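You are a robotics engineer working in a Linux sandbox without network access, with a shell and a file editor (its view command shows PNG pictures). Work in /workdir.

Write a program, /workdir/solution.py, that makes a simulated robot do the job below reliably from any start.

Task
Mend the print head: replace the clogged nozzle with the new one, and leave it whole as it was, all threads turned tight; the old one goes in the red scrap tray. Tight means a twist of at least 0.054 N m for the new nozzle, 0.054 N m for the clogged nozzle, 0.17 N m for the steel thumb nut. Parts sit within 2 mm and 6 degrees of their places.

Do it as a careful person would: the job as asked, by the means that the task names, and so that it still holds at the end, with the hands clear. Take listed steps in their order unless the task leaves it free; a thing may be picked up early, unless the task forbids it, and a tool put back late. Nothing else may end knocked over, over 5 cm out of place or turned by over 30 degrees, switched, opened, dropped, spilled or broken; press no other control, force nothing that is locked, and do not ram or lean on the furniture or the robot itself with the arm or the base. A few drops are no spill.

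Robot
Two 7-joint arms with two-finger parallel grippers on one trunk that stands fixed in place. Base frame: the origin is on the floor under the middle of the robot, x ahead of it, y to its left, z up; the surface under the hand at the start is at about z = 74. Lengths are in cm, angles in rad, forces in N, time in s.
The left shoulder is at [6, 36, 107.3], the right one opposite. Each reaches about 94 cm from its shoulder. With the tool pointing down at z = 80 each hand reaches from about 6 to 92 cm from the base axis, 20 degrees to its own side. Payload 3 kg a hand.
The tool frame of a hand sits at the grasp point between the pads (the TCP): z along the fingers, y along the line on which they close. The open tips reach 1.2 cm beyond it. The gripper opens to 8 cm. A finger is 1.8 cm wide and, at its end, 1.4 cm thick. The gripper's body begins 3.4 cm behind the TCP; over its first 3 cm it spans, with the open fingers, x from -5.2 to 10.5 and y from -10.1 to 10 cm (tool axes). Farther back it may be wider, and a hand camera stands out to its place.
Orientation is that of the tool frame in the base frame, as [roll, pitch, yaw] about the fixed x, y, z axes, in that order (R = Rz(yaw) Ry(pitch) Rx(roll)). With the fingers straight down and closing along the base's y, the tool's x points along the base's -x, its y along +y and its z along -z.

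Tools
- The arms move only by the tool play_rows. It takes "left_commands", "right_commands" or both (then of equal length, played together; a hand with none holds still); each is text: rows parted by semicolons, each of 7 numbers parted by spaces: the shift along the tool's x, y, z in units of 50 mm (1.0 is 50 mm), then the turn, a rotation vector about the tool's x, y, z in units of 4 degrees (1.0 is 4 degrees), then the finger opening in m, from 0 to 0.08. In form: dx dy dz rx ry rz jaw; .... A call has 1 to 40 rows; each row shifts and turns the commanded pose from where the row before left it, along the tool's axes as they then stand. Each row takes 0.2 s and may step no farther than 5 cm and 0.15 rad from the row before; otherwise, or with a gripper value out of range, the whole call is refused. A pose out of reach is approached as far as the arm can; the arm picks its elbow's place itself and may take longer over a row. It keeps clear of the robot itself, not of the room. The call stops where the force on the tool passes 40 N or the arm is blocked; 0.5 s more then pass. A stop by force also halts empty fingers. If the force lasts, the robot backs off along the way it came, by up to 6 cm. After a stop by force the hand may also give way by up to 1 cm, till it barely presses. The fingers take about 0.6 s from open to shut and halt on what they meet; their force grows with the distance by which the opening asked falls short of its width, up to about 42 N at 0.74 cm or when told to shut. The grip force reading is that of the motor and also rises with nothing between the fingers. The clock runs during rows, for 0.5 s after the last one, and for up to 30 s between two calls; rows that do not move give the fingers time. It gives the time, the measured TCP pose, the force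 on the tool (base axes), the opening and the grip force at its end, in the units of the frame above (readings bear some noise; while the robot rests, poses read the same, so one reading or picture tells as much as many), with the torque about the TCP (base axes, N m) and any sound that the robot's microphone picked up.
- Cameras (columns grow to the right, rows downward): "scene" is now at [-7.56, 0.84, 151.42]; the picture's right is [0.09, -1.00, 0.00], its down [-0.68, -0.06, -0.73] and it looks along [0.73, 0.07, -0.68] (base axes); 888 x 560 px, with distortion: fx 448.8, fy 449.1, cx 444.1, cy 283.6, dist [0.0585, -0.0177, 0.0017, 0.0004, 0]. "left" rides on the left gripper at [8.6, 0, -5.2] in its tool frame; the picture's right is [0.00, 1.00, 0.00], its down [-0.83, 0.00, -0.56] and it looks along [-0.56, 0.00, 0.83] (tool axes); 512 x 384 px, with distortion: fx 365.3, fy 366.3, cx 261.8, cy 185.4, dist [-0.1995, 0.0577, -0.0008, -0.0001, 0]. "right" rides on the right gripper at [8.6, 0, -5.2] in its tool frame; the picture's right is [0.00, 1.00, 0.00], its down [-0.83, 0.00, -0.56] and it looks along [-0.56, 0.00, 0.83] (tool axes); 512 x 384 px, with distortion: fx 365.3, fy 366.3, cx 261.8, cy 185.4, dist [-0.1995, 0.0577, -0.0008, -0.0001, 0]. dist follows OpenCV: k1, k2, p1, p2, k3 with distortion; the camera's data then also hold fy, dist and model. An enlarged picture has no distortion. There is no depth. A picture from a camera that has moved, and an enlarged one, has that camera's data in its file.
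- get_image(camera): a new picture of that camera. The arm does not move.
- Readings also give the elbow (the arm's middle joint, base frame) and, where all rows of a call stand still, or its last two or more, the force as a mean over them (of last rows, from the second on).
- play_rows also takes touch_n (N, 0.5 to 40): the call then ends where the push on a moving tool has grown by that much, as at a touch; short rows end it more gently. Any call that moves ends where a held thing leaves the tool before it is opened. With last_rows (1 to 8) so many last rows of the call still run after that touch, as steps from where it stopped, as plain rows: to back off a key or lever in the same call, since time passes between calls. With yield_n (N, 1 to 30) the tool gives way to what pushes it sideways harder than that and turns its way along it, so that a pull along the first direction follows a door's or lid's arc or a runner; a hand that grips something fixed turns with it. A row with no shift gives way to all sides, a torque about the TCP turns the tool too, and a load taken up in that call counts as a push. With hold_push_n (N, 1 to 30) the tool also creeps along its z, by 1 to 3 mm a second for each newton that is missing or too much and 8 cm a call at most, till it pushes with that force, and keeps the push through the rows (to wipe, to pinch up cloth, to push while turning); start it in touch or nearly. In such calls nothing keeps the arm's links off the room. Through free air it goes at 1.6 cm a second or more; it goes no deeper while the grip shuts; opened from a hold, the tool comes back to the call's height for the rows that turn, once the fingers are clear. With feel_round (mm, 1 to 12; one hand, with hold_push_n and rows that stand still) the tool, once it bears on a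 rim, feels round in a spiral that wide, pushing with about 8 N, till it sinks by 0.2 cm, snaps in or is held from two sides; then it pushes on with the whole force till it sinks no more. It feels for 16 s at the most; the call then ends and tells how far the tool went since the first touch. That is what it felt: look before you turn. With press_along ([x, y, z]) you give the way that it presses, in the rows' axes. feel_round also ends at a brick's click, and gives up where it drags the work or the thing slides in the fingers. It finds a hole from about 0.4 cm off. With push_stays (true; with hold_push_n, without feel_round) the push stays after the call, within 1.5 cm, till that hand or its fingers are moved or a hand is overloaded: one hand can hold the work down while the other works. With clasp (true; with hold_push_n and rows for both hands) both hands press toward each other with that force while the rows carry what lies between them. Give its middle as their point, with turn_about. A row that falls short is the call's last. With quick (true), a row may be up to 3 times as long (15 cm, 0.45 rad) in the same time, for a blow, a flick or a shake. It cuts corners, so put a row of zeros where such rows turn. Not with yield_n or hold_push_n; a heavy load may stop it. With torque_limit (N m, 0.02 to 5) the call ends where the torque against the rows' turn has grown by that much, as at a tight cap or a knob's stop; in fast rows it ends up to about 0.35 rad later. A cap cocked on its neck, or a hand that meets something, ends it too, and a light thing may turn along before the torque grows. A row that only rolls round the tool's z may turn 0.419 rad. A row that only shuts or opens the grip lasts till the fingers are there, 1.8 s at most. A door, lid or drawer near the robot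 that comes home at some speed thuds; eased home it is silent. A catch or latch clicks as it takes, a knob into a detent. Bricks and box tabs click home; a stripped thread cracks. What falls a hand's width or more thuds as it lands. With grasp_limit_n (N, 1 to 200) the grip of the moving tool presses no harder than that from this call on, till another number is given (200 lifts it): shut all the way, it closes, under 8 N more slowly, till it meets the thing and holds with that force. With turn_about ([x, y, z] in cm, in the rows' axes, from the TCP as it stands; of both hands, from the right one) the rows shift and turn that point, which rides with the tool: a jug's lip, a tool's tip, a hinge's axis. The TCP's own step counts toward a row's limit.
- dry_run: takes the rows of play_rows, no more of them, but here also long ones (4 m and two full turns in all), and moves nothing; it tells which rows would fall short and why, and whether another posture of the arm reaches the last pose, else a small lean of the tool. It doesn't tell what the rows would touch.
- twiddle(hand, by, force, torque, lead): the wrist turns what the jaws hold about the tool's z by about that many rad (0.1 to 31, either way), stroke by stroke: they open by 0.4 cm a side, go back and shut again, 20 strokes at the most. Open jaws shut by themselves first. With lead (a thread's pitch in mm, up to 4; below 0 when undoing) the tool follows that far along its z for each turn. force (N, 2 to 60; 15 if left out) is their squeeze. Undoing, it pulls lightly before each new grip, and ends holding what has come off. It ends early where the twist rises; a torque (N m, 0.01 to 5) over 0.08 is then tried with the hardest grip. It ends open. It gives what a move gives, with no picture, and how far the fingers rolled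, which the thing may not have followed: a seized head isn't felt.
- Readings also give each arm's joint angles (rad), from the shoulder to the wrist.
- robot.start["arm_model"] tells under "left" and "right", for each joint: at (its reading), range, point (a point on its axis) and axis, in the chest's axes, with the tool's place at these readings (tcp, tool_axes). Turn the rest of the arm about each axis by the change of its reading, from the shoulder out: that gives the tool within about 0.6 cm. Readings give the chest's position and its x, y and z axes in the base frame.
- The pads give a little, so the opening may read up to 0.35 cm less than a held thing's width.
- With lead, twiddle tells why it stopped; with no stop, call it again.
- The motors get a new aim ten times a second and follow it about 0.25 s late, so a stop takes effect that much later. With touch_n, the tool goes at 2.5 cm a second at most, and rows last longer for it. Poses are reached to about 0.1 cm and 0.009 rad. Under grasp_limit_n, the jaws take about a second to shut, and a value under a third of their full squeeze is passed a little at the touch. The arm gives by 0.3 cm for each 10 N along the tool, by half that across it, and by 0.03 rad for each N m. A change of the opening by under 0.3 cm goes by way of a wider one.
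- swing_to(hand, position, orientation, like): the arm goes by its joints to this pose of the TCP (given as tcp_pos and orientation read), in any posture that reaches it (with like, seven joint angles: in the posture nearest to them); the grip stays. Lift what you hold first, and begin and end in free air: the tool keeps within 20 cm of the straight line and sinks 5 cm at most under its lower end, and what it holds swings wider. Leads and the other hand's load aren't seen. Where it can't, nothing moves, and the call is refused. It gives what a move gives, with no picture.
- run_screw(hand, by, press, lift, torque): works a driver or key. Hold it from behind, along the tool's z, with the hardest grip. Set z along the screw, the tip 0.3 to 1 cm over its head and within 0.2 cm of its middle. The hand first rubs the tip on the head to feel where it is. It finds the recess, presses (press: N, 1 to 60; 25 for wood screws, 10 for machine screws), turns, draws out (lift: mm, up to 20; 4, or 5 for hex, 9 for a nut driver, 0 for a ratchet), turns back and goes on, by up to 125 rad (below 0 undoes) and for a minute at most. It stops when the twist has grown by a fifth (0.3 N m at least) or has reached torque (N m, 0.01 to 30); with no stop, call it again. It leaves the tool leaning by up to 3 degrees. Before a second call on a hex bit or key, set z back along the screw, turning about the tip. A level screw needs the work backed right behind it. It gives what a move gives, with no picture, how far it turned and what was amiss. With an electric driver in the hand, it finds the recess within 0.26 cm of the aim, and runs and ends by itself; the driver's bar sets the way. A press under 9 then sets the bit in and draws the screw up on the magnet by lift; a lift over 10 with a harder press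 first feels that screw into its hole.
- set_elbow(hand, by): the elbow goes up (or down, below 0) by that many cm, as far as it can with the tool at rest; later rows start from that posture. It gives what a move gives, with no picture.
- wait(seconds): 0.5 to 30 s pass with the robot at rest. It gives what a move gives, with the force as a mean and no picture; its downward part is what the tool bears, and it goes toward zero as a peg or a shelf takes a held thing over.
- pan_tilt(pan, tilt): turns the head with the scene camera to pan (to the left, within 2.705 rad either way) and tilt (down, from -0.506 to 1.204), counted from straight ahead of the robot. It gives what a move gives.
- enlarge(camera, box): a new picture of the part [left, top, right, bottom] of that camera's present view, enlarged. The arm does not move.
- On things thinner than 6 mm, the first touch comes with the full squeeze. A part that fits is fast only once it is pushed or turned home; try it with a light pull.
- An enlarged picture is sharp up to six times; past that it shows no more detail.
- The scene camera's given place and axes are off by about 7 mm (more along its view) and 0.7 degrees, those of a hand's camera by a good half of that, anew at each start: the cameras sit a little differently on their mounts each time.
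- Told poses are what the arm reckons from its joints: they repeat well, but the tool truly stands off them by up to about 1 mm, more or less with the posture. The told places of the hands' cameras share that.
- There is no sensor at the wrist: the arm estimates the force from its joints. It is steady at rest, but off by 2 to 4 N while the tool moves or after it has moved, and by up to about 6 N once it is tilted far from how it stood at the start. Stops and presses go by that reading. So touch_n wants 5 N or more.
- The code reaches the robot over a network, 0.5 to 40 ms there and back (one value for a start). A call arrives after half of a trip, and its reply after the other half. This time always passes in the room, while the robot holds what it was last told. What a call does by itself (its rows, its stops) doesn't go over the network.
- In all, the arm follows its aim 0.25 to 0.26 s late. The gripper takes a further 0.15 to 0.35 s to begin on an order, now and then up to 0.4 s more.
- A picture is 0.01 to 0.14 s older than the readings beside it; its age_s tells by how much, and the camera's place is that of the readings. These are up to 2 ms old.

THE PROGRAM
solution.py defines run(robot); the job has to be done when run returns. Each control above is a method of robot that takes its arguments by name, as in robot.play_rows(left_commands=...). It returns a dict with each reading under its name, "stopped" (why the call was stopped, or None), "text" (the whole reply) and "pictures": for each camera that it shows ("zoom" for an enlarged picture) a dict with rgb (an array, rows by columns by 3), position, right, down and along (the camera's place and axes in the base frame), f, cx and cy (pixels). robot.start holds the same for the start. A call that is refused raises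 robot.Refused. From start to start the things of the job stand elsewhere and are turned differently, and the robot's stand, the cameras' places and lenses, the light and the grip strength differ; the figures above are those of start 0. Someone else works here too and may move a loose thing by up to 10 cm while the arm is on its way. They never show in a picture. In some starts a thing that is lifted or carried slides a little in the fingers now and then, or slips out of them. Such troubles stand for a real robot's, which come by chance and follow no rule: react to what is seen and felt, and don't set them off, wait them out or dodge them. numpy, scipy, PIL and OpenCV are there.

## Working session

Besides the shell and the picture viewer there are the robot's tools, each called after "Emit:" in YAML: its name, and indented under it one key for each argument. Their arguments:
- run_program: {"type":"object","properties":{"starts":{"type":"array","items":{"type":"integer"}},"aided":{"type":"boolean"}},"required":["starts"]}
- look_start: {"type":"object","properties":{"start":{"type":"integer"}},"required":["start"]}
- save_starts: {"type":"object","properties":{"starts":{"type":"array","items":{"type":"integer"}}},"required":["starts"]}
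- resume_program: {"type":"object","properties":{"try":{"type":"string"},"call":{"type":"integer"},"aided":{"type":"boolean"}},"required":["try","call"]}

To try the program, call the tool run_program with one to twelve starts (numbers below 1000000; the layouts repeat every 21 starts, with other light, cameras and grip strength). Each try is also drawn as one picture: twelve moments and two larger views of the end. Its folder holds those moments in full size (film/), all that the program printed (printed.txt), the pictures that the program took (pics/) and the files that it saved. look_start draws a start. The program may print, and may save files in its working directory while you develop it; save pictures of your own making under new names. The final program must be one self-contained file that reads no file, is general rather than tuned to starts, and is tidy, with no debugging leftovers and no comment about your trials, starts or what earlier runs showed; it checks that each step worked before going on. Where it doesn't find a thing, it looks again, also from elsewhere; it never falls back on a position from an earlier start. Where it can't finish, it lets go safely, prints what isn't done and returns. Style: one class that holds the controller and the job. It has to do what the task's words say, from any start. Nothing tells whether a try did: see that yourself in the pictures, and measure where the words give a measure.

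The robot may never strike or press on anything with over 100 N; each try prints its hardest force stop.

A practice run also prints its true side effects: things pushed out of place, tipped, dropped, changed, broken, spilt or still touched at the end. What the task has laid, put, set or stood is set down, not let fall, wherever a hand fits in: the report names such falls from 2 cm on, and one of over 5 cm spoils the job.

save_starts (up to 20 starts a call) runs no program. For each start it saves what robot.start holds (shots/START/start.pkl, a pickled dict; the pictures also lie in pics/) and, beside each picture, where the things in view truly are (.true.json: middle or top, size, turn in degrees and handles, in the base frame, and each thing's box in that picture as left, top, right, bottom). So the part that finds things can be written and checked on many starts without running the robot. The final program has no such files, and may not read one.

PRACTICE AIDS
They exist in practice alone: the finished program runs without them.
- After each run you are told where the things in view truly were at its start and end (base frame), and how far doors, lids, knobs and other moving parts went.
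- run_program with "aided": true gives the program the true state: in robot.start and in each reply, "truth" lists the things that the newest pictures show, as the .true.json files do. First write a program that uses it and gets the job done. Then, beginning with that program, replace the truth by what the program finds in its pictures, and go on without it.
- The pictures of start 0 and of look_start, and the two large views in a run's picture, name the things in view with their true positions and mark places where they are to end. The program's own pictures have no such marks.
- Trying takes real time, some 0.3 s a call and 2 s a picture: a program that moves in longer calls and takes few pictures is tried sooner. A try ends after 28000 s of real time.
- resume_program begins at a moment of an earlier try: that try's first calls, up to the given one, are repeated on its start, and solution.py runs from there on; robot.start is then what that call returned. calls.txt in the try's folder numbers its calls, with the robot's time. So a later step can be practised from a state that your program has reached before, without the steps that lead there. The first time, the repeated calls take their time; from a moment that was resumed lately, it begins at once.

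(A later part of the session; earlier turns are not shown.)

```bash
cd /workdir && cat src/1_motion.py
```

```text
class Repair:
    """The controller of both arms, what it knows of the bench, and the job."""

    def __init__(self, robot):
        self.robot, self.now = robot, robot.start
        self.lenses = {name: make_view(picture) for name, picture in robot.start['pictures'].items()}
        self.mounts = {hand: relative(self.tool(hand), self.lenses[hand].pose) for hand in SIDE}
        self.fixes = {name: np.zeros(6) for name in self.lenses}
        self.aim = {hand: self.tool(hand) for hand in SIDE}
        self.jaw = {hand: min(self.width(hand), 8.0) for hand in SIDE}
        self.hand = None                        # the hand that is at work
        self.main = None                        # the hand that turns the threads
        self.calibrated = set()
        self.head = vec(0, 0, BENCH), np.eye(3)
        self.mounted = [OLD, COVER, DUCT, NUT]
        self.lies = {}                          # name: pose of each loose thing
        self.missing = {}                       # name: where a thing that has to be looked for was last
        self.ruled_out = []                     # places at which the thing that is looked for is not
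        self.held = None                        # the part in the hand, its width and its pose in the tool frame
        self.misses = []                        # attitudes in which the hand failed to take the present part
        self.limits = {hand: [] for hand in SIDE}   # poses at which each arm has come to the end of a joint
        self.felt = np.zeros(3)                 # how far a thread's axis is felt to be from where it was seen
        self.heard = ''                         # the sounds since this was last cleared
        self.chart = None                       # free bench and heights of unknown things

    # ------------------------------------------------------------ moving

    def tool(self, hand=None):
        hand = hand or self.hand
        return (vec(*self.now[hand + '_tcp_pos']),
                Rotation.from_euler('xyz', self.now[hand + '_orientation']).as_matrix())

    def width(self, hand=None):
        return self.now[(hand or self.hand) + '_gripper_width']

    def shoulder(self, hand):
        return vec(*self.now['chest position']) + vec(6, -36 * SIDE[hand], 0)

    def unwound(self, hand, position, yaw):
        """The yaw within half a turn of the middle of the wrist's range, and how far from it."""
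        middle = heading(position - self.shoulder(hand)) + 50 * DEG * SIDE[hand]
        return middle + wrap(yaw - middle), abs(wrap(yaw - middle))

    def station(self):
        position, axes = self.aim[self.hand]
        yaw = self.unwound(self.hand, position, heading(axes[:, 1]) - np.pi / 2)[0]
        return station_at(position, yaw, np.arctan2(axes[2, 0], -axes[2, 2]), -np.arcsin(axes[2, 1]))

    def spare_reach(self, hand, station):
        position, axes = pose_of(station)
        arm = (position - 20.7 * axes[:, 2] - self.shoulder(hand)) @ axes
        return 71.9 - np.hypot(arm[2], np.hypot(*arm[:2]) - 8.8)

    def reachable(self, station, hand=None):
        """The pose of a station, leaning a little toward the shoulder where the arm would be stretched."""
        (position, axes), hand = pose_of(station), hand or self.hand
        lean = np.clip((0.6 - self.spare_reach(hand, station)) / 20, 0, 3 * DEG)
        return position, turn(-lean * turn(heading(position - self.shoulder(hand)) * UP)[:, 1]) @ axes

    def play(self, stations, jaws=None, **options):
        """Goes through the stations, with one row for each unless that is too long; tells whether it got to the end."""
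        rows = []
        for station, jaw in zip(stations, np.broadcast_to(self.jaw[self.hand] if jaws is None else jaws, len(stations))):
            start, goal = self.aim[self.hand], self.reachable(station)
            shift, spin = relative(start, goal)
            spin = Rotation.from_matrix(spin).as_rotvec()
            count = int(max(np.linalg.norm(shift) / 4.9,
                            np.linalg.norm(spin) / (0.415 if np.hypot(*spin[:2]) < 1e-6 else 0.148))) + 1
            for k in range(count):
                numbers = np.r_[shift @ turn(spin * k / count) / count / 5, spin / count / (4 * DEG), jaw / 100]
                rows.append(' '.join('%.5f' % number for number in numbers.round(5) + 0.0))
            self.aim[self.hand], self.jaw[self.hand] = goal, jaw
        for first in range(0, len(rows), 40):
            self.now = self.robot.play_rows(**{self.hand + '_commands': ';'.join(rows[first:first + 40])}, **options)
            self.heard += self.now.get('heard') or ''
            short = [why for key, why in self.now.items() if 'out of reach' in key]
            stopped = self.now['stopped'] or short
            if stopped:
                self.aim[self.hand] = self.tool()
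            if any('at its end' in why for why in short):
                self.limits[self.hand].append(self.tool())
            if self.dropped() or stopped:
                return False
        return True

    def dropped(self):
        """Notices that the part has slipped out of the fingers."""
        if not self.held or self.width() > min(self.held.width, self.held.part.width) - 0.3:
            return False
        self.now = self.robot.wait(seconds=1.5)
        if self.width() > 0.3:
            return False
        self.missing[self.held.part.name] = to_world(self.load_pose(), self.held.part.grip)
        self.held = None
        return True

    def load_pose(self):
        return compose(self.tool(), self.held.pose)

    def glide(self, goal, step=3.0, **options):
        return self.play(between(self.station(), goal, step), **options)

    def believe_reading(self, gain=0.8):
        """Moves the aim toward the reading, so that the next row makes up for the arm's lag."""
        aim, (position, axes) = self.aim[self.hand], self.tool()
        spin = Rotation.from_matrix(aim[1].T @ axes).as_rotvec()
        self.aim[self.hand] = aim[0] + gain * (position - aim[0]), aim[1] @ turn(gain * spin)

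    def settle(self, goal, within=0.06):
        for _ in range(2):
            position, axes = self.tool()
            if np.linalg.norm(position - goal[:3]) < within and angle_between(axes, self.reachable(goal)[1]) < within / 6:
                break
            self.believe_reading()
            self.glide(goal)

    def lower(self, goal, touch, beyond=0.0):
        """Goes down to the goal and a little beyond, or till a touch; gives the height above the goal."""
        for _ in range(3):
            before, held = self.tool()[0][2], self.held
            arrived = self.glide(raised(goal, -beyond), 0.25 if beyond else 0.5, touch_n=touch)
            left = self.tool()[0][2] - goal[2]
            if arrived or left < 0.15 or before - self.tool()[0][2] < 0.1 or self.held is not held:
                break
            if 'passed its limit' in (self.now['stopped'] or ''):
                break
        return left

    def press(self, stations, force, **options):
        """Goes through the stations while the tool keeps pushing down."""
        self.play(stations, hold_push_n=force, press_along=(-UP @ self.tool()[1]).round(4).tolist(), **options)
        self.aim[self.hand] = self.tool()

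    def set_jaw(self, opening, force=None):
        self.play([self.station()], opening, **({'grasp_limit_n': force} if force else {}))

    def take_over(self, hand):
        """Puts this hand to work, after the other has gone out of the way."""
        if self.hand not in (None, hand):
            self.rest()
        self.hand = hand

    def rest(self):
        self.travel(station_at(self.shoulder(self.hand) + vec(32, -4 * SIDE[self.hand], 3)))

    # ------------------------------------------------------------ keeping clear

    def bodies(self, without=None):
        head = [(assembly([part for part in self.mounted if part is not without]), self.head)] if self.chart else []
        return head + [(THINGS[name], pose) for name, pose in self.lies.items() if THINGS[name] is not without]

    def obstacles(self, opening, without=None, load=False):
        hand, bodies = gripper(round(opening, 1)), self.bodies(without)
        points = wire(hand, 0.5)
        if load and self.held:
            points = np.vstack([points, to_world(self.held.pose, wire(self.held.part, 0.5))])
        cloud = np.vstack([to_world(pose, wire(thing, 0.3)) for thing, pose in bodies] or [0 * UP])
        return Record(hand=hand, points=points, bodies=bodies, cloud=cloud)

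    def room(self, pose, obstacles):
        """The gaps from the hand to the known things, to the bench, and to what the chart holds."""
        points = to_world(pose, obstacles.points)
        low = points[points[:, 2] < self.head[0][2] + 11]
        gaps = [3.0]
        if len(low):
            near = obstacles.cloud[np.linalg.norm(obstacles.cloud - pose[0], axis=1) < 14]
            gaps += [distance(obstacles.hand.solids, to_local(pose, near)).min(initial=3)]
            gaps += [distance(thing.solids, to_local(place, low)).min() for thing, place in obstacles.bodies]
        return min(gaps), points[:, 2].min() - self.head[0][2], self.charted_gap(points).min()

    def strain(self, hand, station):
        """How much a station asks of the arm; one that it cannot reach is infinitely far."""
        (position, axes), spare = pose_of(station), self.spare_reach(hand, station)
        twist = self.unwound(hand, position, station[3])[1]
        if spare < -0.4 or twist > 155 * DEG:
            return np.inf
        return (0.3 * max(0, 1.5 - spare) + 3 * max(0, twist - 2.3)
                + sum(10 * max(0, 1 - angle_between(axes, limit[1]) / 0.6 - np.linalg.norm(position - limit[0]) / 40)
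                      for limit in self.limits[hand]))

    def choose(self, options, obstacles, least=30):
        """The best of (cost, hand, station, extra) once the cramp, which is the want of room and reach, is added.

        The way down to the station has to be clear as well.
        """
        best = None
        for cost, hand, station, extra in sorted(options, key=lambda option: option[0]):
            if cost >= least:
                break
            station[3] = self.unwound(hand, station[:3], station[3])[0]
            cramp = strain = self.strain(hand, station)
            gaps = np.full(3, np.inf)
            for height in (0, 2, 4):
                if cost + cramp < least:
                    gaps = np.minimum(gaps, self.room(self.reachable(drawn_back(station, height), hand), obstacles))
                    cramp = strain + np.maximum(0, (0.9, 0.15, 1.3) - gaps) ** (2, 1, 2) @ (5, 40, 2)
            if cost + cramp < least:
                least = cost + cramp
                best = Record(hand=hand, station=station, extra=extra, cost=least, cramp=cramp, known=gaps[0],
                              gap=gaps[:2].min())
        return best

    def travel(self, goal):
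        """Goes to a station by the lowest way that is clear, turning the hand where there is room for it."""
        start, obstacles = self.station(), self.obstacles(self.width(), load=True)

        def gap(station):
            known, bench, charted = self.room(self.reachable(station), obstacles)
            return min(known, bench + 0.5, charted, self.spare_reach(self.hand, station) + 1.5, 1.5)

        top = max(start[2], goal[2])
        bends = [start + (goal - start) * (share if start[2] == top else 1 - share) for share in (0.3, 0.5, 0.7)]
        routes = [[goal]] + [[np.r_[bend[:2], top, bend[3:]], goal] for bend in bends]
        for back in (0, 6, 14):
            for height in (0, 1.5, 3, 7, 13):
                level = max(top, min(top, self.head[0][2] + 16) + height)
                ends = [np.r_[end[:2], level, end[3:]] for end in (start, goal)]
                hub = min(ends, key=lambda end: np.linalg.norm(end[:2] - self.shoulder(self.hand)[:2]))[:3]
                hub = hub + back * turn(heading(self.shoulder(self.hand) - hub) * UP)[:, 0]
                routes.append([ends[0], np.r_[hub, start[3:]], np.r_[hub, goal[3:]], ends[1], goal])
        wanted, best = min(gap(start), gap(goal)) - 0.1, (-np.inf, None)
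        for route in routes:
            legs = [(a, b) for a, b in zip([start] + route, route) if np.abs(a - b).max() > 1e-6]
            worst = min((gap(station) for leg in legs for station in between(*leg, 1.5, 0.15)), default=np.inf)
            if worst > best[0] + 0.05:
                best = worst, legs
            if worst >= wanted:
                break
        way = [station for leg in best[1] for station in between(*leg, 2.0 if self.held else 4.0)]
        if way and not self.play(way):
            return False
        self.settle(goal, 0.15)
        return True

    def charted_gap(self, points):
        """The distance from each point to the space that unknown things may fill; below 0 inside it."""
        if self.chart is None:
            return np.full(len(points), 3.0)
        return map_coordinates(self.chart.field, ((points - self.chart.corner) / CELL).T, order=1, cval=3.0)

    def draw_chart(self, view):
        """Marks the free bench and the space that the things on it may fill, as the head camera sees them."""
        known = [(assembly(self.mounted), self.head)] + [(THINGS[name], pose) for name, pose in self.lies.items()]
        bare, height_at = skyline(view, known, self.head[0])
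        corner = self.head[0] - vec(44, 48, 1)
        cells = corner + CELL * np.moveaxis(np.mgrid[:int(88 / CELL), :int(96 / CELL), :1][..., 0], 0, -1)
        heights = height_at(cells)[..., None]
        filled = (np.arange(-1, 32, CELL) < heights) & (heights > 0)
        field = np.where(filled, 0.5 - distance_transform_edt(filled), distance_transform_edt(~filled) - 0.5) * CELL
        self.chart = Record(view=view, bare=bare, corner=corner, field=np.float16(np.minimum(field, 3)).astype(np.float32))

    def levels(self, thing, view, pixel):
        """The heights of the faces that could bear the thing if it is seen at this pixel."""
        levels = [self.head[0][2]]
        for body, pose in self.bodies(thing) if hasattr(thing, 'width') else ():
            for solid in body.solids[(body.solids[:, 2:4] + body.solids[:, 4:5]).min(1) > 0.7]:
                level = pose[0][2] + solid[7]
                spot = to_local(pose, on_plane(view, pixel, level + 1.2))
                if distance(solid[None], spot - 1.2 * UP) < 0.8 and distance(body.solids, spot - 0.7 * UP) > 0:
                    levels.append(level)
        return levels
```

```bash
cd /workdir && cat src/2_see.py
```

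```text
    # ------------------------------------------------------------ seeing

    def look(self, camera, point=None, half=0.0):
        """An enlarged picture that reaches half cm to each side of the point; without a point, the whole view."""
        lens = self.lenses[camera]
        size = vec(*lens.rgb.shape[1::-1])
        centre, extent = size / 2, size / 2
        if point is not None:
            if camera in SIDE:
                lens.tool, lens.told = self.tool(camera)[1], compose(self.tool(camera), self.mounts[camera])
            corrected(lens, self.fixes[camera])
            extent = size / 2 * np.clip(half * pixels_per_cm(lens, point) / (size[0] / 2), 1 / 6, 1)
            centre = np.clip(project(lens, point), extent, size - extent)
        box = np.r_[np.maximum(centre - extent, 0), np.minimum(centre + extent, size)]
        picture = list(self.robot.enlarge(camera=camera, box=box.round(1).tolist())['pictures'].values())[0]
        view = make_view(picture, self.tool(camera)[1] if camera in SIDE else np.eye(3), self.fixes[camera])
        view.hints = [] if point is None else [project(view, point)]
        if camera in SIDE:
            view.blockers = [(gripper(round(self.width(camera), 1)), self.tool(camera))]
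        return view

    def in_sight(self, target, stations, without=None):
        """From which of the stations the hand's camera sees the point past the known things."""
        eyes = np.array([to_world(pose_of(station), self.mounts[self.hand][0]) for station in stations])
        return ~hidden(self.bodies(without), eyes, np.tile(target, (len(eyes), 1)))

    def in_frame(self, target, stations):
        """From which of the stations the point lies well within the hand camera's picture, above the fingers."""
        x, y, z = np.array([to_local(compose(pose_of(station), self.mounts[self.hand]), target) for station in stations]).T
        return (np.abs(x) < 0.45 * z) & (y > -0.35 * z) & (y < 0.15 * z)

    def face(self, target, bearings, away, pitch=0, roll=0):
        """Turns the hand's camera on a point, from one of the bearings (degrees); gives the one taken or None."""
        outward = heading(target - self.shoulder(self.hand))
        place, axes = self.mounts[self.hand]
        options = []
        for (rank, bearing), farther, back, lean in product(enumerate(bearings), (0, 3, 6, 10), (0, 3, 6, 10, 15), (0, 20)):
            angles = outward + bearing * DEG * SIDE[self.hand], pitch * DEG, roll * DEG
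            angles += lean * DEG * vec(0, -np.cos(bearing * DEG), np.sin(bearing * DEG * SIDE[self.hand]))
            position = (target - attitude(*angles) @ (place + (away + farther) * axes[:, 2])
                        - back * turn(outward * UP)[:, 0])
            options.append((0.1 * (rank + farther + back + lean / 2), self.hand, station_at(position, *angles), bearing))
        stations = [option[2] for option in options]
        faults = 2.0 * ~self.in_sight(target, stations) + 30 * ~self.in_frame(target, stations)
        plan = self.choose([(cost + fault, *rest) for (cost, *rest), fault in zip(options, faults)],
                           self.obstacles(self.width(), load=True))
        return plan.extra if plan and plan.cost < 6 and plan.gap > 0.5 and self.travel(plan.station) else None

    def engage(self, hand):
        if hand not in self.calibrated:
            self.calibrate(hand)
        self.take_over(hand)

    def turn_to(self, point):
        """Puts the other hand to work if the point is out of this one's reach."""
        spare = {hand: self.spare_reach(hand, station_at(point)) for hand in SIDE}
        if not self.held and spare[self.hand] < min(-2, max(spare.values()) - 3):
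            self.engage(max(spare, key=spare.get))

    def scan(self, view, thing, upright_only=False):
        """Where the thing may be in this view: (score, pose), the best first."""
        view, found = behind(view, self.bodies(thing)), []
        ways = [(grip_height(thing, spin), spin) for spin in orientations(thing, thing.tilts[:1 if upright_only else None])]
        for pixel in view.hints + seeds(view, thing, self.head[0][2] + thing.grip[2]):
            for level in self.levels(thing, view, pixel):
                spot = on_plane(view, pixel, level + 1.2)
                reach = min(np.linalg.norm((spot - self.shoulder(hand))[:2]) for hand in SIDE)
                if len(found) < 45 and reach < 98 and self.charted_gap(spot[None])[0] > -3 - thing.size / 2:
                    poses = [placed(thing, on_plane(view, pixel, level + height), spin) for height, spin in ways]
                    found.append(search(view, thing, poses, 0.35 * thing.size))
        return sorted(found, key=lambda item: -item[0])

    def spot(self, camera, view, thing, upright_only=False):
        """Takes a closer picture of each likely place in the view; gives the poses that hold up, the best first."""
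        tried, found = [], []
        for score, pose in self.scan(view, thing, upright_only):
            centre = to_world(pose, thing.grip)
            if score < LIKELY / 3 or len(tried) == 5 or found and best_of(found)[0] > SURE:
                break
            if all(np.linalg.norm(centre - other) > thing.size / 2 for other in tried + self.ruled_out):
                tried.append(centre)
                found += self.scan(self.look(camera, centre, 2 + 1.3 * thing.size), thing, upright_only)[:1]
        return [pose for score, pose in sorted(found, key=lambda item: -item[0]) if score > LIKELY]

    def find_head(self):
        for hand in SIDE:
            self.hand = hand
            self.rest()
        self.hand = None
        head, (pan, tilt) = assembly(self.mounted), self.now['head pan, tilt']
        for swing in (0, 0.5, -0.5):
            if swing:
                self.now = self.robot.pan_tilt(pan=pan + swing, tilt=tilt)
                self.lenses['scene'] = make_view(self.robot.get_image(camera='scene')['pictures']['scene'])
            lens = self.lenses['scene']
            found = [pose for score, pose in self.scan(self.look('scene', on_plane(lens, lens.centre, BENCH), 70), head)
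                     if score > 0.15]
            for pose in sorted(found, key=lambda pose: np.linalg.norm(pose[0][:2])):
                view = self.look('scene', pose[0], 48)
                score, pose = search(view, head, [spun(head, pose, a * DEG * UP) for a in range(-15, 16, 5)], 2)
                if score > 0.22:
                    self.head = fit([view], head, pose, (1, 1, 0, 0, 0, 0.2), reaches=(0.6, 0.3, 0.15))[1]
                    return view
        raise RuntimeError('the print head was not found')

    def survey(self):
        """Finds the head and the loose things, chooses the main hand and calibrates it."""
        view = self.find_head()
        self.draw_chart(view)
        for thing in (TRAY, NEW):
            for pose in self.spot('scene', view, thing, upright_only=True)[:1]:
                self.lies[thing.name] = pose
        self.draw_chart(view)
        self.main = max(SIDE, key=lambda hand: min(self.spare_reach(hand, station_at(self.seat(part, 3)[0]))
                                                   for part in (NEW, NUT)))
        rough = self.head[0]
        self.calibrate(self.main)
        self.touch_head()
        shift = self.head[0] - rough
        self.fixes['scene'][:3] = shift
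        self.lies = {name: (position + shift, axes) for name, (position, axes) in self.lies.items()}
        self.draw_chart(corrected(view, self.fixes['scene']))
        self.set_jaw(4.0)
        if TRAY.name not in self.lies:
            self.find(TRAY)
        if NEW.name not in self.lies or not self.examine(NEW, self.lies.pop(NEW.name)):
            self.find(NEW)
        self.draw_chart(view)

    def calibrate(self, hand):
        """Sees the head from many sides, and finds both its pose and the hand camera's error from that."""
        self.take_over(hand)
        self.set_jaw(4.0)
        head, views, poses = assembly(self.mounted), [], []
        for bearing, away, pitch, roll in ((0, 24, 0, 0), (-80, 15, -10, 0), (-40, 23, -15, 0), (20, 23, -15, -15),
                                           (50, 14, 0, 10), (100, 23, 0, 15), (160, 15, 15, -10), (185, 23, 30, 0)):
            target = to_world(self.head, vec(0, -1, 5))
            if self.face(target + 4 * UP, [bearing], away - 4, pitch, roll) is None:
                continue
            view = self.look(hand, target, 9 if views else 14)
            score, pose = search(view, head, [spun(head, self.head, a * DEG * UP) for a in (0, -6, 6)], 3 if views else 6)
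            share, pose = fit([view], head, pose, (1, 1, 1, 0.02, 0.02, 0.1), reaches=(0.6, 0.4, 0.2, 0.1))
            if score > 0.1 and share > 0.45:
                if not views and not self.calibrated:
                    self.head = np.r_[pose[0][:2], self.head[0][2]], turn(heading(pose[1][:, 0]) * UP)
                views.append(view)
                poses.append(pose)
        if len(views) < 4:
            raise RuntimeError('the print head could not be measured')
        self.fixes[hand], pose = adjust(views, head, poses, self.head, 0.02 if self.calibrated else 0.3)
        if not self.calibrated:
            self.head = pose
        self.calibrated.add(hand)

    def touch_head(self):
        """Touches the top of the nut to learn the height of the head better than pictures tell it."""
        top = self.seat(NUT, NUT.solids[:, 7].max())[0]
        station = station_at(top + 1.2 * UP, self.stroke_middle(NUT))
        station[:3] -= turn(heading(top - self.shoulder(self.hand)) * UP)[:, 0] * 0.4
        self.set_jaw(0.3)
        self.travel(raised(station, 2))
        rise = self.lower(station, 5, 1.5)
        self.glide(raised(station, rise + 2))
        if abs(rise) > 1:
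            raise RuntimeError('the thumb nut was not where it was seen')
        self.head = self.head[0] + rise * UP, self.head[1]
        self.fixes[self.hand][2] -= rise

    def check_head(self, view):
        """Corrects the head's place for the arm's present posture."""
        if self.held:
            view = behind(view, [(self.held.part, self.load_pose())])
        share, pose = fit([view], assembly(self.mounted), self.head, (0.05, 0.05, 0, 0, 0, 0.001), reaches=(0.2, 0.1, 0.06))
        if share > 0.3:
            self.head = pose

    def check_load(self, view):
        """Measures how the part sits between the fingers; tells whether it was seen there."""
        part, tool = self.held.part, self.tool()
        pose, excess = compose(tool, squared(part, self.held.pose, self.width())), max(0, self.width() - part.width)
        freedom = 0.1, 0.06, 0.15, 0.015 + 0.5 * excess, 0.06, 0.02 * (part is DUCT)
        best = fit([view], part, pose, freedom, tool[1], (0.15, 0.1, 0.06))
        if best[0] < 0.8:
            eye = to_local(pose, view.pose[0])
            tilts = (0, -8, 8, -16, 16) if np.hypot(*eye[:2]) > 0.45 * abs(eye[2]) else (0,)
            guesses = [(0.14 * down + 0.004 * np.hypot(skew, tilt),
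                        spun(part, (pose[0] - down * UP, pose[1]), tool[1] @ vec(skew, tilt, 0) * DEG))
                       for skew, tilt, down in product((0, -8, 8) if excess > 0.1 else (0,), tilts, (0, 0.5, 1.0))]
            hits = matches(view, part, [guess for _, guess in guesses], 0.5)
            ranked = sorted(zip(hits, guesses), key=lambda pair: pair[1][0] - pair[0][0])
            for (_, hit), (doubt, guess) in ranked[:8]:
                centre = nearest_on_ray(view, to_world(hit, part.grip), to_world(guess, part.grip))
                share, other = fit([view], part, placed(part, centre, guess[1]), freedom, tool[1], (0.12, 0.08, 0.06))
                best = best_of([best, (share - doubt - 0.02, other)])
        if best[0] > 0.55:
            self.held.pose = relative(tool, best[1])
        return best[0] > 0.55

    def seen_seated(self, part, rise=0.0):
        """Looks whether the part sits level in its seat, at about this rise."""
        pose = self.seat(part, rise)
        view = self.look(self.hand, to_world(pose, part.grip), 3 + 0.4 * part.size)
        share, seen = fit([behind(view, self.bodies(part))], part, pose, (0.02, 0.02, 0.2, 0.02, 0.02, 0))
        return share > 0.55 and abs(seen[0][2] - pose[0][2]) < 0.25 and seen[1][2, 2] > np.cos(5 * DEG)

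    def close_look(self, thing, radius, share_wanted):
        """Looks at a loose thing where it is thought to be and corrects its pose; tells whether it is there."""
        pose = self.lies[thing.name]
        view = behind(self.look(self.hand, to_world(pose, thing.grip), radius + 1.5 + 0.6 * thing.size), self.bodies(thing))
        is_round = thing.size < 5 and abs(pose[1][2, 2]) > 0.95
        poses = [spun(thing, pose, a * DEG * UP) for a in ((0,) if is_round else (0, -7, 7, -14, 14))]
        share, pose = best_of(fit([view], thing, start, (0.3, 0.3, 0, 0, 0, 0 if is_round else 0.1))
                              for start in (pose, search(view, thing, poses, radius)[1]))
        if share > share_wanted and search(view, thing, [pose], 0.1)[0] > LIKELY / 2:
            self.lies[thing.name] = pose
            return True
        self.mislay(thing)
        return False

    def mislay(self, thing):
        self.missing[thing.name] = to_world(self.lies.pop(thing.name), thing.grip)

    def outlooks(self, last):
        """Yields (camera, view): over the last place, from the head, and then from all round the print head."""
        self.turn_to(last)
        for bearings in ((0, 40, -40), (150, 110, 180)):
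            if self.face(last, bearings, 24, 10) is not None:
                yield self.hand, self.look(self.hand)
        self.rest()
        view = self.look('scene', self.head[0], 48)
        view.hints = changes(view, self.chart.view, self.head[0])
        yield 'scene', view
        for x, y in ((-12, -24), (8, -24), (8, -8), (-12, -8), (-12, 8), (8, 8), (8, 24), (-12, 24)):
            if self.face(to_world(self.head, vec(x, y, 0)), (120, 150, 90, 180), 27, 25) is not None:
                yield self.hand, self.look(self.hand)

    def find(self, thing):
        """Looks for a thing that is not where it was, and learns how it rests."""
        last = self.missing.pop(thing.name, self.head[0])
        last = np.r_[last[:2], self.head[0][2] + 2]
        self.ruled_out = []
        if not self.held:
            self.set_jaw(4.0)
        if thing is not TRAY and np.linalg.norm((last - self.seat(thing)[0])[:2]) < 3:
            if self.examine(thing, self.seat(thing, thing.turns * thing.lead)):
                return
        for camera, view in self.outlooks(last):
            for pose in self.spot(camera, view, thing):
                if thing is TRAY:
                    self.lies[thing.name] = pose
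                if thing is TRAY or self.examine(thing, pose):
                    return
                self.ruled_out.append(to_world(pose, thing.grip))
        raise RuntimeError('the %s was not found' % thing.name)

    def examine(self, part, pose):
        """Sees a part from two sides to tell just where and which way up it is; tells whether it is there at all."""
        self.turn_to(to_world(pose, part.grip))
        for bearings in ((20, 60, -20, 100, -60, 140, 180), (160, 120, -40, 80, 0, 40, -80)):
            centre, views = to_world(pose, part.grip), []
            for _ in range(2):
                bearing = self.face(centre, bearings, 15 + 0.4 * part.size)
                if bearing is None:
                    return False
                views.append(behind(self.look(self.hand, centre, 4 + 0.5 * part.size), self.bodies()))
                bearings = sorted(bearings, key=lambda other: abs(abs(other - bearing) - 100))[:3]
            confidence, pose = locate(views, part, centre, self.head[0][2])
            if not 0.35 < confidence < 0.6:
                break
        if confidence > 0.5:
            self.lies[part.name] = pose
        return confidence > 0.5
```

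```bash
cd /workdir && python3 dev/build.py drops=0.15 seed=7
```

```text
(no output)
```

Emit:
run_program:
  starts: [124,125,126,127,128,129,130,131,132,133,134,135]
  aided: true

```text
start 124: the program ran to its end; ended at 879 s after 440 calls; force stops 0; side effects: none; picture: runs/051_start124/film.png
truly, at the start (base frame, cm): cooling duct middle [75.1, -2.3, 81.2], turned -45.0 degrees; new nozzle middle [68.6, -8.3, 76.0], turned 176.0 degrees; silicone heater cover middle [74.2, -2.1, 80.7], turned -45.0 degrees; steel thumb nut middle [77.8, -5.7, 81.5], turned -45.0 degrees; clogged nozzle middle [74.2, -2.1, 80.4], turned -45.0 degrees; red scrap tray top [64.0, 9.5, 74.4], turned -45.0 degrees; red scrap tray middle [64.0, 9.5, 75.2], turned -45.0 degrees; printed plant pot middle [87.7, -31.1, 76.4], turned -45.0 degrees
truly, at the end (base frame, cm): cooling duct middle [75.2, -2.3, 81.2], turned -45.0 degrees; new nozzle middle [74.2, -2.1, 80.4], turned -137.0 degrees; silicone heater cover middle [74.2, -2.1, 80.7], turned 14.0 degrees; steel thumb nut middle [77.8, -5.7, 81.5], turned -8.0 degrees; clogged nozzle middle [62.4, 9.5, 75.2], turned 133.0 degrees; red scrap tray top [64.0, 9.6, 74.4], turned -45.0 degrees
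truly, parts that move: small shipping carton left wall turns from 90 (shut) to 0 (open) degrees: 2 at the start, 2 to 2 on the way, 2 at the end; small shipping carton left bottom flap turns from 90 (shut) to 0 (open) degrees: 0 at the start, 0 to 0 on the way, 0 at the end; small shipping carton left top flap turns from 90 (shut) to 0 (open) degrees: 0 at the start, 0 to 0 on the way, 0 at the end
{'drops': 1, 'injected': 1, 'finds': 5, 'parks': 6, 'setins': 7, 'makeshifts': 1, 'presses': 1}
done #440 t880 real 1007

start 125: the program ran to its end; ended at 823 s after 407 calls; force stops 0; side effects: none; picture: runs/051_start125/film.png
truly, at the start (base frame, cm): cooling duct middle [81.4, 10.2, 81.2], turned -90.0 degrees; new nozzle middle [77.3, 12.3, 76.6], turned -53.0 degrees; silicone heater cover middle [81.0, 11.0, 80.7], turned -90.0 degrees; steel thumb nut middle [81.0, 6.0, 81.5], turned -90.0 degrees; clogged nozzle middle [81.0, 11.0, 80.4], turned -90.0 degrees; red scrap tray top [82.0, 26.5, 74.4], turned -90.0 degrees; printed plant pot middle [70.0, -19.0, 76.4], turned -90.0 degrees; printed impeller middle [70.0, -28.0, 75.3], turned -70.0 degrees; shipping label middle [89.2, -24.3, 81.5], turned -45.0 degrees
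truly, at the end (base frame, cm): cooling duct middle [81.5, 10.3, 81.2], turned -90.0 degrees; new nozzle middle [81.0, 11.0, 80.4], turned -54.0 degrees; silicone heater cover middle [81.0, 11.0, 80.7], turned -136.0 degrees; steel thumb nut middle [81.0, 6.0, 81.5], turned -48.0 degrees; clogged nozzle middle [82.1, 26.9, 75.2], turned 171.0 degrees; red scrap tray top [82.0, 26.5, 74.4], turned -90.0 degrees
truly, parts that move: small shipping carton left bottom flap turns from 90 (shut) to 0 (open) degrees: 0 at the start, 0 to 0 on the way, 0 at the end; small shipping carton left wall turns from 90 (shut) to 0 (open) degrees: 2 at the start, 2 to 2 on the way, 2 at the end; small shipping carton left top flap turns from 90 (shut) to 0 (open) degrees: 0 at the start, 0 to 0 on the way, 0 at the end
{'drops': 1, 'injected': 1, 'finds': 2, 'parks': 4, 'setins': 6, 'presses': 1, 'reach': 1}
done #407 t822 real 963

start 126: the program ran to its end; ended at 704 s after 351 calls; force stops 0; side effects: none; picture: runs/051_start126/film.png
truly, at the start (base frame, cm): cooling duct middle [76.4, 0.2, 81.2], turned -90.0 degrees; new nozzle middle [66.3, -16.8, 76.0], turned -162.0 degrees; silicone heater cover middle [76.0, 1.0, 80.7], turned -90.0 degrees; steel thumb nut middle [76.0, -4.0, 81.5], turned -90.0 degrees; clogged nozzle middle [76.0, 1.0, 80.4], turned -90.0 degrees; red scrap tray top [77.0, 16.5, 74.4], turned -90.0 degrees; printed plant pot middle [65.0, -29.0, 76.4], turned -90.0 degrees; printed impeller middle [65.0, -38.0, 75.3], turned -70.0 degrees; red scrap tray middle [77.0, 16.5, 75.2], turned -90.0 degrees; shipping label middle [84.2, -34.3, 81.5], turned -45.0 degrees; small shipping carton left bottom flap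 middle [64.5, -53.0, 74.8], turned to 0.0 degrees (shut 90.0, open 0.0); small shipping carton front bottom flap middle [64.1, -56.5, 74.2], turned to 0.0 degrees (shut 90.0, open 0.0); label feeder middle [86.1, -32.4, 77.7], turned -45.0 degrees; small shipping carton left wall middle [73.0, -53.0, 74.8], turned to 2.0 degrees (shut 90.0, open 0.0)
truly, at the end (base frame, cm): cooling duct middle [76.5, 0.2, 81.2], turned -90.0 degrees; new nozzle middle [76.0, 1.0, 80.4], turned -157.0 degrees; silicone heater cover middle [76.0, 1.0, 80.7], turned -89.0 degrees; steel thumb nut middle [76.0, -4.0, 81.5], turned -96.0 degrees; clogged nozzle middle [76.1, 16.3, 75.2], turned 93.0 degrees; red scrap tray top [77.0, 16.6, 74.4], turned -90.0 degrees; printed impeller middle [65.0, -38.0, 75.3], turned -70.0 degrees; printed plant pot middle [65.0, -29.0, 76.4], turned -90.0 degrees
truly, parts that move: small shipping carton left bottom flap turns from 90 (shut) to 0 (open) degrees: 0 at the start, 0 to 0 on the way, 0 at the end; small shipping carton front bottom flap turns from 90 (shut) to 0 (open) degrees: 0 at the start, 0 to 0 on the way, 0 at the end; small shipping carton left wall turns from 90 (shut) to 0 (open) degrees: 2 at the start, 2 to 2 on the way, 2 at the end; small shipping carton left top flap turns from 90 (shut) to 0 (open) degrees: 0 at the start, 0 to 0 on the way, 0 at the end
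{'drops': 1, 'injected': 1, 'finds': 1, 'parks': 3, 'setins': 5, 'presses': 1}
done #351 t704 real 884

start 127: the program ran to its end; ended at 865 s after 440 calls; force stops 0; side effects: none; picture: runs/051_start127/film.png
truly, at the start (base frame, cm): cooling duct middle [76.4, 5.2, 81.2], turned -90.0 degrees; new nozzle middle [66.4, 17.8, 76.0], turned -64.0 degrees; silicone heater cover middle [76.0, 6.0, 80.7], turned -90.0 degrees; steel thumb nut middle [76.0, 1.0, 81.5], turned -90.0 degrees; clogged nozzle middle [76.0, 6.0, 80.4], turned -90.0 degrees; red scrap tray top [77.0, 21.5, 74.4], turned -90.0 degrees; printed plant pot middle [65.0, -24.0, 76.4], turned -90.0 degrees; printed impeller middle [65.0, -33.0, 75.3], turned -70.0 degrees; shipping label middle [84.2, -29.3, 81.5], turned -45.0 degrees; red scrap tray middle [77.0, 21.5, 75.2], turned -90.0 degrees; small shipping carton left bottom flap middle [64.5, -48.0, 74.8], turned to 0.0 degrees (shut 90.0, open 0.0); label feeder middle [86.1, -27.4, 77.7], turned -45.0 degrees
truly, at the end (base frame, cm): cooling duct middle [76.5, 5.3, 81.2], turned -90.0 degrees; new nozzle middle [76.0, 6.0, 80.4], turned -69.0 degrees; silicone heater cover middle [76.0, 6.0, 80.7], turned -56.0 degrees; steel thumb nut middle [76.0, 1.0, 81.5], turned 9.0 degrees; clogged nozzle middle [77.3, 22.1, 75.2], turned 152.0 degrees; red scrap tray top [76.9, 21.5, 74.4], turned -90.0 degrees
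truly, parts that move: small shipping carton left bottom flap turns from 90 (shut) to 0 (open) degrees: 0 at the start, 0 to 0 on the way, 0 at the end; small shipping carton left wall turns from 90 (shut) to 0 (open) degrees: 2 at the start, 2 to 2 on the way, 2 at the end; small shipping carton left top flap turns from 90 (shut) to 0 (open) degrees: 0 at the start, 0 to 0 on the way, 0 at the end
{'drops': 3, 'injected': 3, 'finds': 5, 'parks': 6, 'setins': 8, 'makeshifts': 1, 'presses': 1}
done #440 t865 real 1002

start 128: the program ran to its end; ended at 784 s after 390 calls; force stops 0; side effects: none; picture: runs/051_start128/film.png
truly, at the start (base frame, cm): cooling duct middle [76.4, -9.8, 81.2], turned -90.0 degrees; new nozzle middle [92.1, -30.4, 76.0], turned -131.0 degrees; silicone heater cover middle [76.0, -9.0, 80.7], turned -90.0 degrees; steel thumb nut middle [76.0, -14.0, 81.5], turned -90.0 degrees; clogged nozzle middle [76.0, -9.0, 80.4], turned -90.0 degrees; red scrap tray top [77.0, 6.5, 74.4], turned -90.0 degrees; printed plant pot middle [65.0, -39.0, 76.4], turned -90.0 degrees; printed impeller middle [65.0, -48.0, 75.3], turned -70.0 degrees; red scrap tray middle [77.0, 6.5, 75.2], turned -90.0 degrees
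truly, at the end (base frame, cm): cooling duct middle [76.5, -9.7, 81.2], turned -90.0 degrees; new nozzle middle [76.0, -9.0, 80.4], turned 9.0 degrees; silicone heater cover middle [76.0, -9.0, 80.7], turned -74.0 degrees; steel thumb nut middle [76.0, -14.0, 81.5], turned -38.0 degrees; clogged nozzle middle [76.4, 6.6, 75.2], turned 88.0 degrees; red scrap tray top [77.0, 6.5, 74.4], turned -90.0 degrees; printed plant pot middle [65.0, -39.0, 76.4], turned -90.0 degrees
truly, parts that move: small shipping carton left top flap turns from 90 (shut) to 0 (open) degrees: 0 at the start, 0 to 0 on the way, 0 at the end; small shipping carton left wall turns from 90 (shut) to 0 (open) degrees: 2 at the start, 2 to 2 on the way, 2 at the end; small shipping carton front top flap turns from 90 (shut) to 0 (open) degrees: 0 at the start, 0 to 0 on the way, 0 at the end; small shipping carton left bottom flap turns from 90 (shut) to 0 (open) degrees: 0 at the start, 0 to 0 on the way, 0 at the end
{'drops': 1, 'injected': 1, 'finds': 2, 'parks': 4, 'setins': 6, 'presses': 1}
done #390 t784 real 918

start 129: the program ran to its end; ended at 1089 s after 548 calls; force stops 0; side effects: none; picture: runs/051_start129/film.png
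truly, at the start (base frame, cm): cooling duct middle [76.4, -4.8, 81.2], turned -90.0 degrees; new nozzle middle [71.4, -13.8, 76.0], turned 158.0 degrees; silicone heater cover middle [76.0, -4.0, 80.7], turned -90.0 degrees; steel thumb nut middle [76.0, -9.0, 81.5], turned -90.0 degrees; clogged nozzle middle [76.0, -4.0, 80.4], turned -90.0 degrees; red scrap tray top [77.0, 11.5, 74.4], turned -90.0 degrees; printed plant pot middle [65.0, -34.0, 76.4], turned -90.0 degrees; shipping label middle [84.2, -39.3, 81.5], turned -45.0 degrees; printed impeller middle [65.0, -43.0, 75.3], turned -70.0 degrees; label feeder middle [86.1, -37.4, 77.7], turned -45.0 degrees; red scrap tray middle [77.0, 11.5, 75.2], turned -90.0 degrees; small shipping carton left bottom flap middle [64.5, -58.0, 74.8], turned to 0.0 degrees (shut 90.0, open 0.0); small shipping carton left wall middle [73.0, -58.0, 74.8], turned to 2.0 degrees (shut 90.0, open 0.0)
truly, at the end (base frame, cm): cooling duct middle [76.5, -4.8, 81.2], turned -90.0 degrees; new nozzle middle [76.0, -4.0, 80.4], turned 153.0 degrees; silicone heater cover middle [76.0, -4.0, 80.7], turned -83.0 degrees; steel thumb nut middle [76.0, -9.0, 81.5], turned -33.0 degrees; clogged nozzle middle [76.5, 11.3, 75.1], turned 90.0 degrees; red scrap tray top [77.0, 11.5, 74.4], turned -90.0 degrees; printed plant pot middle [65.0, -34.0, 76.4], turned -90.0 degrees; printed impeller middle [65.0, -43.0, 75.3], turned -70.0 degrees
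truly, parts that move: small shipping carton left bottom flap turns from 90 (shut) to 0 (open) degrees: 0 at the start, 0 to 0 on the way, 0 at the end; small shipping carton left wall turns from 90 (shut) to 0 (open) degrees: 2 at the start, 2 to 2 on the way, 2 at the end; small shipping carton left top flap turns from 90 (shut) to 0 (open) degrees: 0 at the start, 0 to 0 on the way, 0 at the end; small shipping carton front bottom flap turns from 90 (shut) to 0 (open) degrees: 0 at the start, 0 to 0 on the way, 0 at the end; small shipping carton front top flap turns from 90 (shut) to 0 (open) degrees: 0 at the start, 0 to 0 on the way, 0 at the end
{'drops': 1, 'injected': 1, 'finds': 3, 'parks': 5, 'setins': 7, 'presses': 3}
done #548 t1089 real 1172

start 130: the program ran to its end; ended at 695 s after 309 calls; force stops 0; side effects: none; picture: runs/051_start130/film.png
truly, at the start (base frame, cm): cooling duct middle [76.4, 0.2, 81.2], turned -90.0 degrees; new nozzle middle [73.1, -13.8, 76.0], turned 25.0 degrees; silicone heater cover middle [76.0, 1.0, 80.7], turned -90.0 degrees; steel thumb nut middle [76.0, -4.0, 81.5], turned -90.0 degrees; clogged nozzle middle [76.0, 1.0, 80.4], turned -90.0 degrees; red scrap tray top [77.0, 16.5, 74.4], turned -90.0 degrees; printed plant pot middle [65.0, -29.0, 76.4], turned -90.0 degrees; printed impeller middle [65.0, -38.0, 75.3], turned -70.0 degrees; red scrap tray middle [77.0, 16.5, 75.2], turned -90.0 degrees; shipping label middle [84.2, -34.3, 81.5], turned -45.0 degrees
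truly, at the end (base frame, cm): cooling duct middle [11.5, 19.8, 5.6], turned 32.0 degrees; new nozzle middle [76.0, 1.0, 80.4], turned 24.0 degrees; silicone heater cover middle [76.0, 1.0, 80.7], turned -90.0 degrees; steel thumb nut middle [68.1, -10.0, 74.9], turned -10.0 degrees; clogged nozzle middle [76.1, 16.3, 75.1], turned -81.0 degrees; red scrap tray top [77.0, 16.5, 74.4], turned -90.0 degrees; printed impeller middle [65.0, -38.0, 75.3], turned -70.0 degrees; printed plant pot middle [65.0, -29.0, 76.4], turned -90.0 degrees
truly, parts that move: small shipping carton left wall turns from 90 (shut) to 0 (open) degrees: 2 at the start, 2 to 2 on the way, 2 at the end; small shipping carton left bottom flap turns from 90 (shut) to 0 (open) degrees: 0 at the start, 0 to 0 on the way, 0 at the end; small shipping carton left top flap turns from 90 (shut) to 0 (open) degrees: 0 at the start, 0 to 0 on the way, 0 at the end; small shipping carton front bottom flap turns from 90 (shut) to 0 (open) degrees: 0 at the start, 0 to 0 on the way, 0 at the end; small shipping carton front top flap turns from 90 (shut) to 0 (open) degrees: 0 at the start, 0 to 0 on the way, 0 at the end
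FAILED put on the cooling duct #305 RuntimeError('the cooling duct was not found')
{'drops': 2, 'injected': 2, 'finds': 3, 'parks': 4, 'setins': 4, 'makeshifts': 1}

start 131: the program ran to its end; ended at 889 s after 464 calls; force stops 0; side effects: none; picture: runs/051_start131/film.png
truly, at the start (base frame, cm): cooling duct middle [61.0, -16.5, 81.2], turned -45.0 degrees; new nozzle middle [86.5, -19.0, 76.0], turned -90.0 degrees; silicone heater cover middle [60.1, -16.3, 80.7], turned -45.0 degrees; steel thumb nut middle [63.6, -19.8, 81.5], turned -45.0 degrees; clogged nozzle middle [60.1, -16.3, 80.4], turned -45.0 degrees; red scrap tray top [72.6, -10.5, 74.4], turned -67.0 degrees; printed plant pot middle [73.5, -45.3, 76.4], turned -45.0 degrees
truly, at the end (base frame, cm): cooling duct middle [60.9, -16.5, 81.2], turned -45.0 degrees; new nozzle middle [60.1, -16.3, 80.4], turned -37.0 degrees; silicone heater cover middle [60.1, -16.3, 80.7], turned -115.0 degrees; steel thumb nut middle [63.6, -19.8, 81.5], turned -16.0 degrees; clogged nozzle middle [72.7, -10.5, 75.2], turned 111.0 degrees; red scrap tray top [72.6, -10.6, 74.4], turned -67.0 degrees
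truly, parts that move: small shipping carton left top flap turns from 90 (shut) to 0 (open) degrees: 0 at the start, 0 to 0 on the way, 0 at the end; small shipping carton left wall turns from 90 (shut) to 0 (open) degrees: 2 at the start, 2 to 2 on the way, 2 at the end; small shipping carton front top flap turns from 90 (shut) to 0 (open) degrees: 0 at the start, 0 to 0 on the way, 0 at the end; small shipping carton left bottom flap turns from 90 (shut) to 0 (open) degrees: 0 at the start, 0 to 0 on the way, 0 at the end
{'drops': 4, 'injected': 4, 'finds': 5, 'parks': 4, 'setins': 9, 'presses': 2}
done #464 t889 real 988

start 132: the program ran to its end; ended at 821 s after 395 calls; force stops 0; side effects: none; picture: runs/051_start132/film.png
truly, at the start (base frame, cm): cooling duct middle [76.4, 0.2, 81.2], turned -90.0 degrees; new nozzle middle [77.0, -10.9, 76.0], turned 80.0 degrees; silicone heater cover middle [76.0, 1.0, 80.7], turned -90.0 degrees; steel thumb nut middle [76.0, -4.0, 81.5], turned -90.0 degrees; clogged nozzle middle [76.0, 1.0, 80.4], turned -90.0 degrees; red scrap tray top [77.0, 16.5, 74.4], turned -90.0 degrees; red scrap tray middle [77.0, 16.5, 75.2], turned -90.0 degrees; printed plant pot middle [65.0, -29.0, 76.4], turned -90.0 degrees; printed impeller middle [65.0, -38.0, 75.3], turned -70.0 degrees; leaflet middle [97.9, 5.4, 87.3], turned -86.0 degrees
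truly, at the end (base frame, cm): cooling duct middle [76.5, 0.3, 81.2], turned -90.0 degrees; new nozzle middle [76.0, 1.0, 80.4], turned 87.0 degrees; silicone heater cover middle [76.0, 1.0, 80.7], turned -89.0 degrees; steel thumb nut middle [76.0, -4.0, 81.5], turned -48.0 degrees; clogged nozzle middle [76.4, 17.1, 75.1], turned 34.0 degrees; red scrap tray top [77.0, 16.6, 74.4], turned -90.0 degrees; printed impeller middle [65.0, -38.0, 75.3], turned -70.0 degrees; printed plant pot middle [65.0, -29.0, 76.4], turned -90.0 degrees
truly, parts that move: small shipping carton left wall turns from 90 (shut) to 0 (open) degrees: 2 at the start, 2 to 2 on the way, 2 at the end; small shipping carton left top flap turns from 90 (shut) to 0 (open) degrees: 0 at the start, 0 to 0 on the way, 0 at the end; small shipping carton left bottom flap turns from 90 (shut) to 0 (open) degrees: 0 at the start, 0 to 0 on the way, 0 at the end
{'drops': 2, 'injected': 2, 'finds': 2, 'parks': 3, 'setins': 5, 'makeshifts': 1, 'presses': 1}
done #395 t821 real 945

start 133: the program ran to its end; ended at 733 s after 382 calls; force stops 0; side effects: none; picture: runs/051_start133/film.png
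truly, at the start (base frame, cm): cooling duct middle [76.4, 10.2, 81.2], turned -90.0 degrees; new nozzle middle [87.4, 20.5, 76.0], turned -51.0 degrees; silicone heater cover middle [76.0, 11.0, 80.7], turned -90.0 degrees; steel thumb nut middle [76.0, 6.0, 81.5], turned -90.0 degrees; clogged nozzle middle [76.0, 11.0, 80.4], turned -90.0 degrees; red scrap tray top [77.0, 26.5, 74.4], turned -90.0 degrees; printed plant pot middle [65.0, -19.0, 76.4], turned -90.0 degrees; printed impeller middle [65.0, -28.0, 75.3], turned -70.0 degrees; shipping label middle [84.2, -24.3, 81.5], turned -45.0 degrees; label feeder middle [86.1, -22.4, 77.7], turned -45.0 degrees; small shipping carton left bottom flap middle [64.5, -43.0, 74.8], turned to 0.0 degrees (shut 90.0, open 0.0)
truly, at the end (base frame, cm): cooling duct middle [76.5, 10.3, 81.2], turned -90.0 degrees; new nozzle middle [76.0, 11.0, 80.4], turned -63.0 degrees; silicone heater cover middle [76.0, 11.0, 80.7], turned -94.0 degrees; steel thumb nut middle [76.0, 6.0, 81.5], turned -31.0 degrees; clogged nozzle middle [76.9, 26.7, 75.1], turned -32.0 degrees; red scrap tray top [77.0, 26.5, 74.4], turned -90.0 degrees; small shipping carton left bottom flap middle [64.5, -43.0, 74.8], turned to 0.0 degrees (shut 90.0, open 0.0)
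truly, parts that move: small shipping carton left bottom flap turns from 90 (shut) to 0 (open) degrees: 0 at the start, 0 to 0 on the way, 0 at the end; small shipping carton left wall turns from 90 (shut) to 0 (open) degrees: 2 at the start, 2 to 2 on the way, 2 at the end; small shipping carton left top flap turns from 90 (shut) to 0 (open) degrees: 0 at the start, 0 to 0 on the way, 0 at the end
{'drops': 1, 'injected': 1, 'finds': 2, 'misses': 1, 'parks': 3, 'setins': 5, 'makeshifts': 1, 'presses': 1}
done #382 t733 real 763

start 134: the program ran to its end; ended at 663 s after 335 calls; force stops 0; side effects: none; picture: runs/051_start134/film.png
truly, at the start (base frame, cm): cooling duct middle [68.0, -9.4, 81.2], turned -45.0 degrees; new nozzle middle [67.5, 2.6, 76.0], turned 89.0 degrees; silicone heater cover middle [67.2, -9.2, 80.7], turned -45.0 degrees; steel thumb nut middle [70.7, -12.7, 81.5], turned -45.0 degrees; clogged nozzle middle [67.2, -9.2, 80.4], turned -45.0 degrees; red scrap tray top [56.9, 2.5, 74.4], turned -45.0 degrees; leaflet middle [84.9, 14.4, 87.3], turned -48.0 degrees; red scrap tray middle [56.9, 2.5, 75.2], turned -45.0 degrees
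truly, at the end (base frame, cm): cooling duct middle [68.0, -9.5, 81.2], turned -45.0 degrees; new nozzle middle [67.2, -9.2, 80.4], turned 82.0 degrees; silicone heater cover middle [67.2, -9.2, 80.7], turned -62.0 degrees; steel thumb nut middle [70.7, -12.7, 81.5], turned -6.0 degrees; clogged nozzle middle [55.9, 2.4, 75.2], turned 119.0 degrees; red scrap tray top [56.9, 2.5, 74.4], turned -45.0 degrees
truly, parts that move: small shipping carton left wall turns from 90 (shut) to 0 (open) degrees: 2 at the start, 2 to 2 on the way, 2 at the end; small shipping carton left bottom flap turns from 90 (shut) to 0 (open) degrees: 0 at the start, 0 to 0 on the way, 0 at the end; small shipping carton left top flap turns from 90 (shut) to 0 (open) degrees: 0 at the start, 0 to 0 on the way, 0 at the end
{'parks': 3, 'setins': 4, 'presses': 2}
done #335 t663 real 772

start 135: the program ran to its end; ended at 666 s after 336 calls; force stops 0; side effects: none; picture: runs/051_start135/film.png
truly, at the start (base frame, cm): cooling duct middle [76.4, 10.2, 81.2], turned -90.0 degrees; new nozzle middle [75.1, -0.4, 76.0], turned -50.0 degrees; silicone heater cover middle [76.0, 11.0, 80.7], turned -90.0 degrees; steel thumb nut middle [76.0, 6.0, 81.5], turned -90.0 degrees; clogged nozzle middle [76.0, 11.0, 80.4], turned -90.0 degrees; red scrap tray top [77.0, 26.5, 74.4], turned -90.0 degrees; printed plant pot middle [65.0, -19.0, 76.4], turned -90.0 degrees; printed impeller middle [65.0, -28.0, 75.3], turned -70.0 degrees; shipping label middle [84.2, -24.3, 81.5], turned -45.0 degrees; label feeder middle [86.1, -22.4, 77.7], turned -45.0 degrees; small shipping carton left bottom flap middle [64.5, -43.0, 74.8], turned to 0.0 degrees (shut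 90.0, open 0.0); red scrap tray middle [77.0, 26.5, 75.2], turned -90.0 degrees
truly, at the end (base frame, cm): cooling duct middle [76.5, 10.2, 81.2], turned -90.0 degrees; new nozzle middle [76.0, 11.0, 80.4], turned -50.0 degrees; silicone heater cover middle [76.0, 11.0, 80.7], turned -93.0 degrees; steel thumb nut middle [76.0, 6.0, 81.5], turned -31.0 degrees; clogged nozzle middle [77.4, 26.8, 75.2], turned 151.0 degrees; red scrap tray top [77.0, 26.5, 74.4], turned -90.0 degrees; small shipping carton left bottom flap middle [64.5, -43.0, 74.8], turned to 0.0 degrees (shut 90.0, open 0.0)
truly, parts that move: small shipping carton left bottom flap turns from 90 (shut) to 0 (open) degrees: 0 at the start, 0 to 0 on the way, 0 at the end; small shipping carton left wall turns from 90 (shut) to 0 (open) degrees: 2 at the start, 2 to 2 on the way, 2 at the end; small shipping carton left top flap turns from 90 (shut) to 0 (open) degrees: 0 at the start, 0 to 0 on the way, 0 at the end
{'parks': 3, 'setins': 4, 'presses': 1}
done #336 t666 real 807
```

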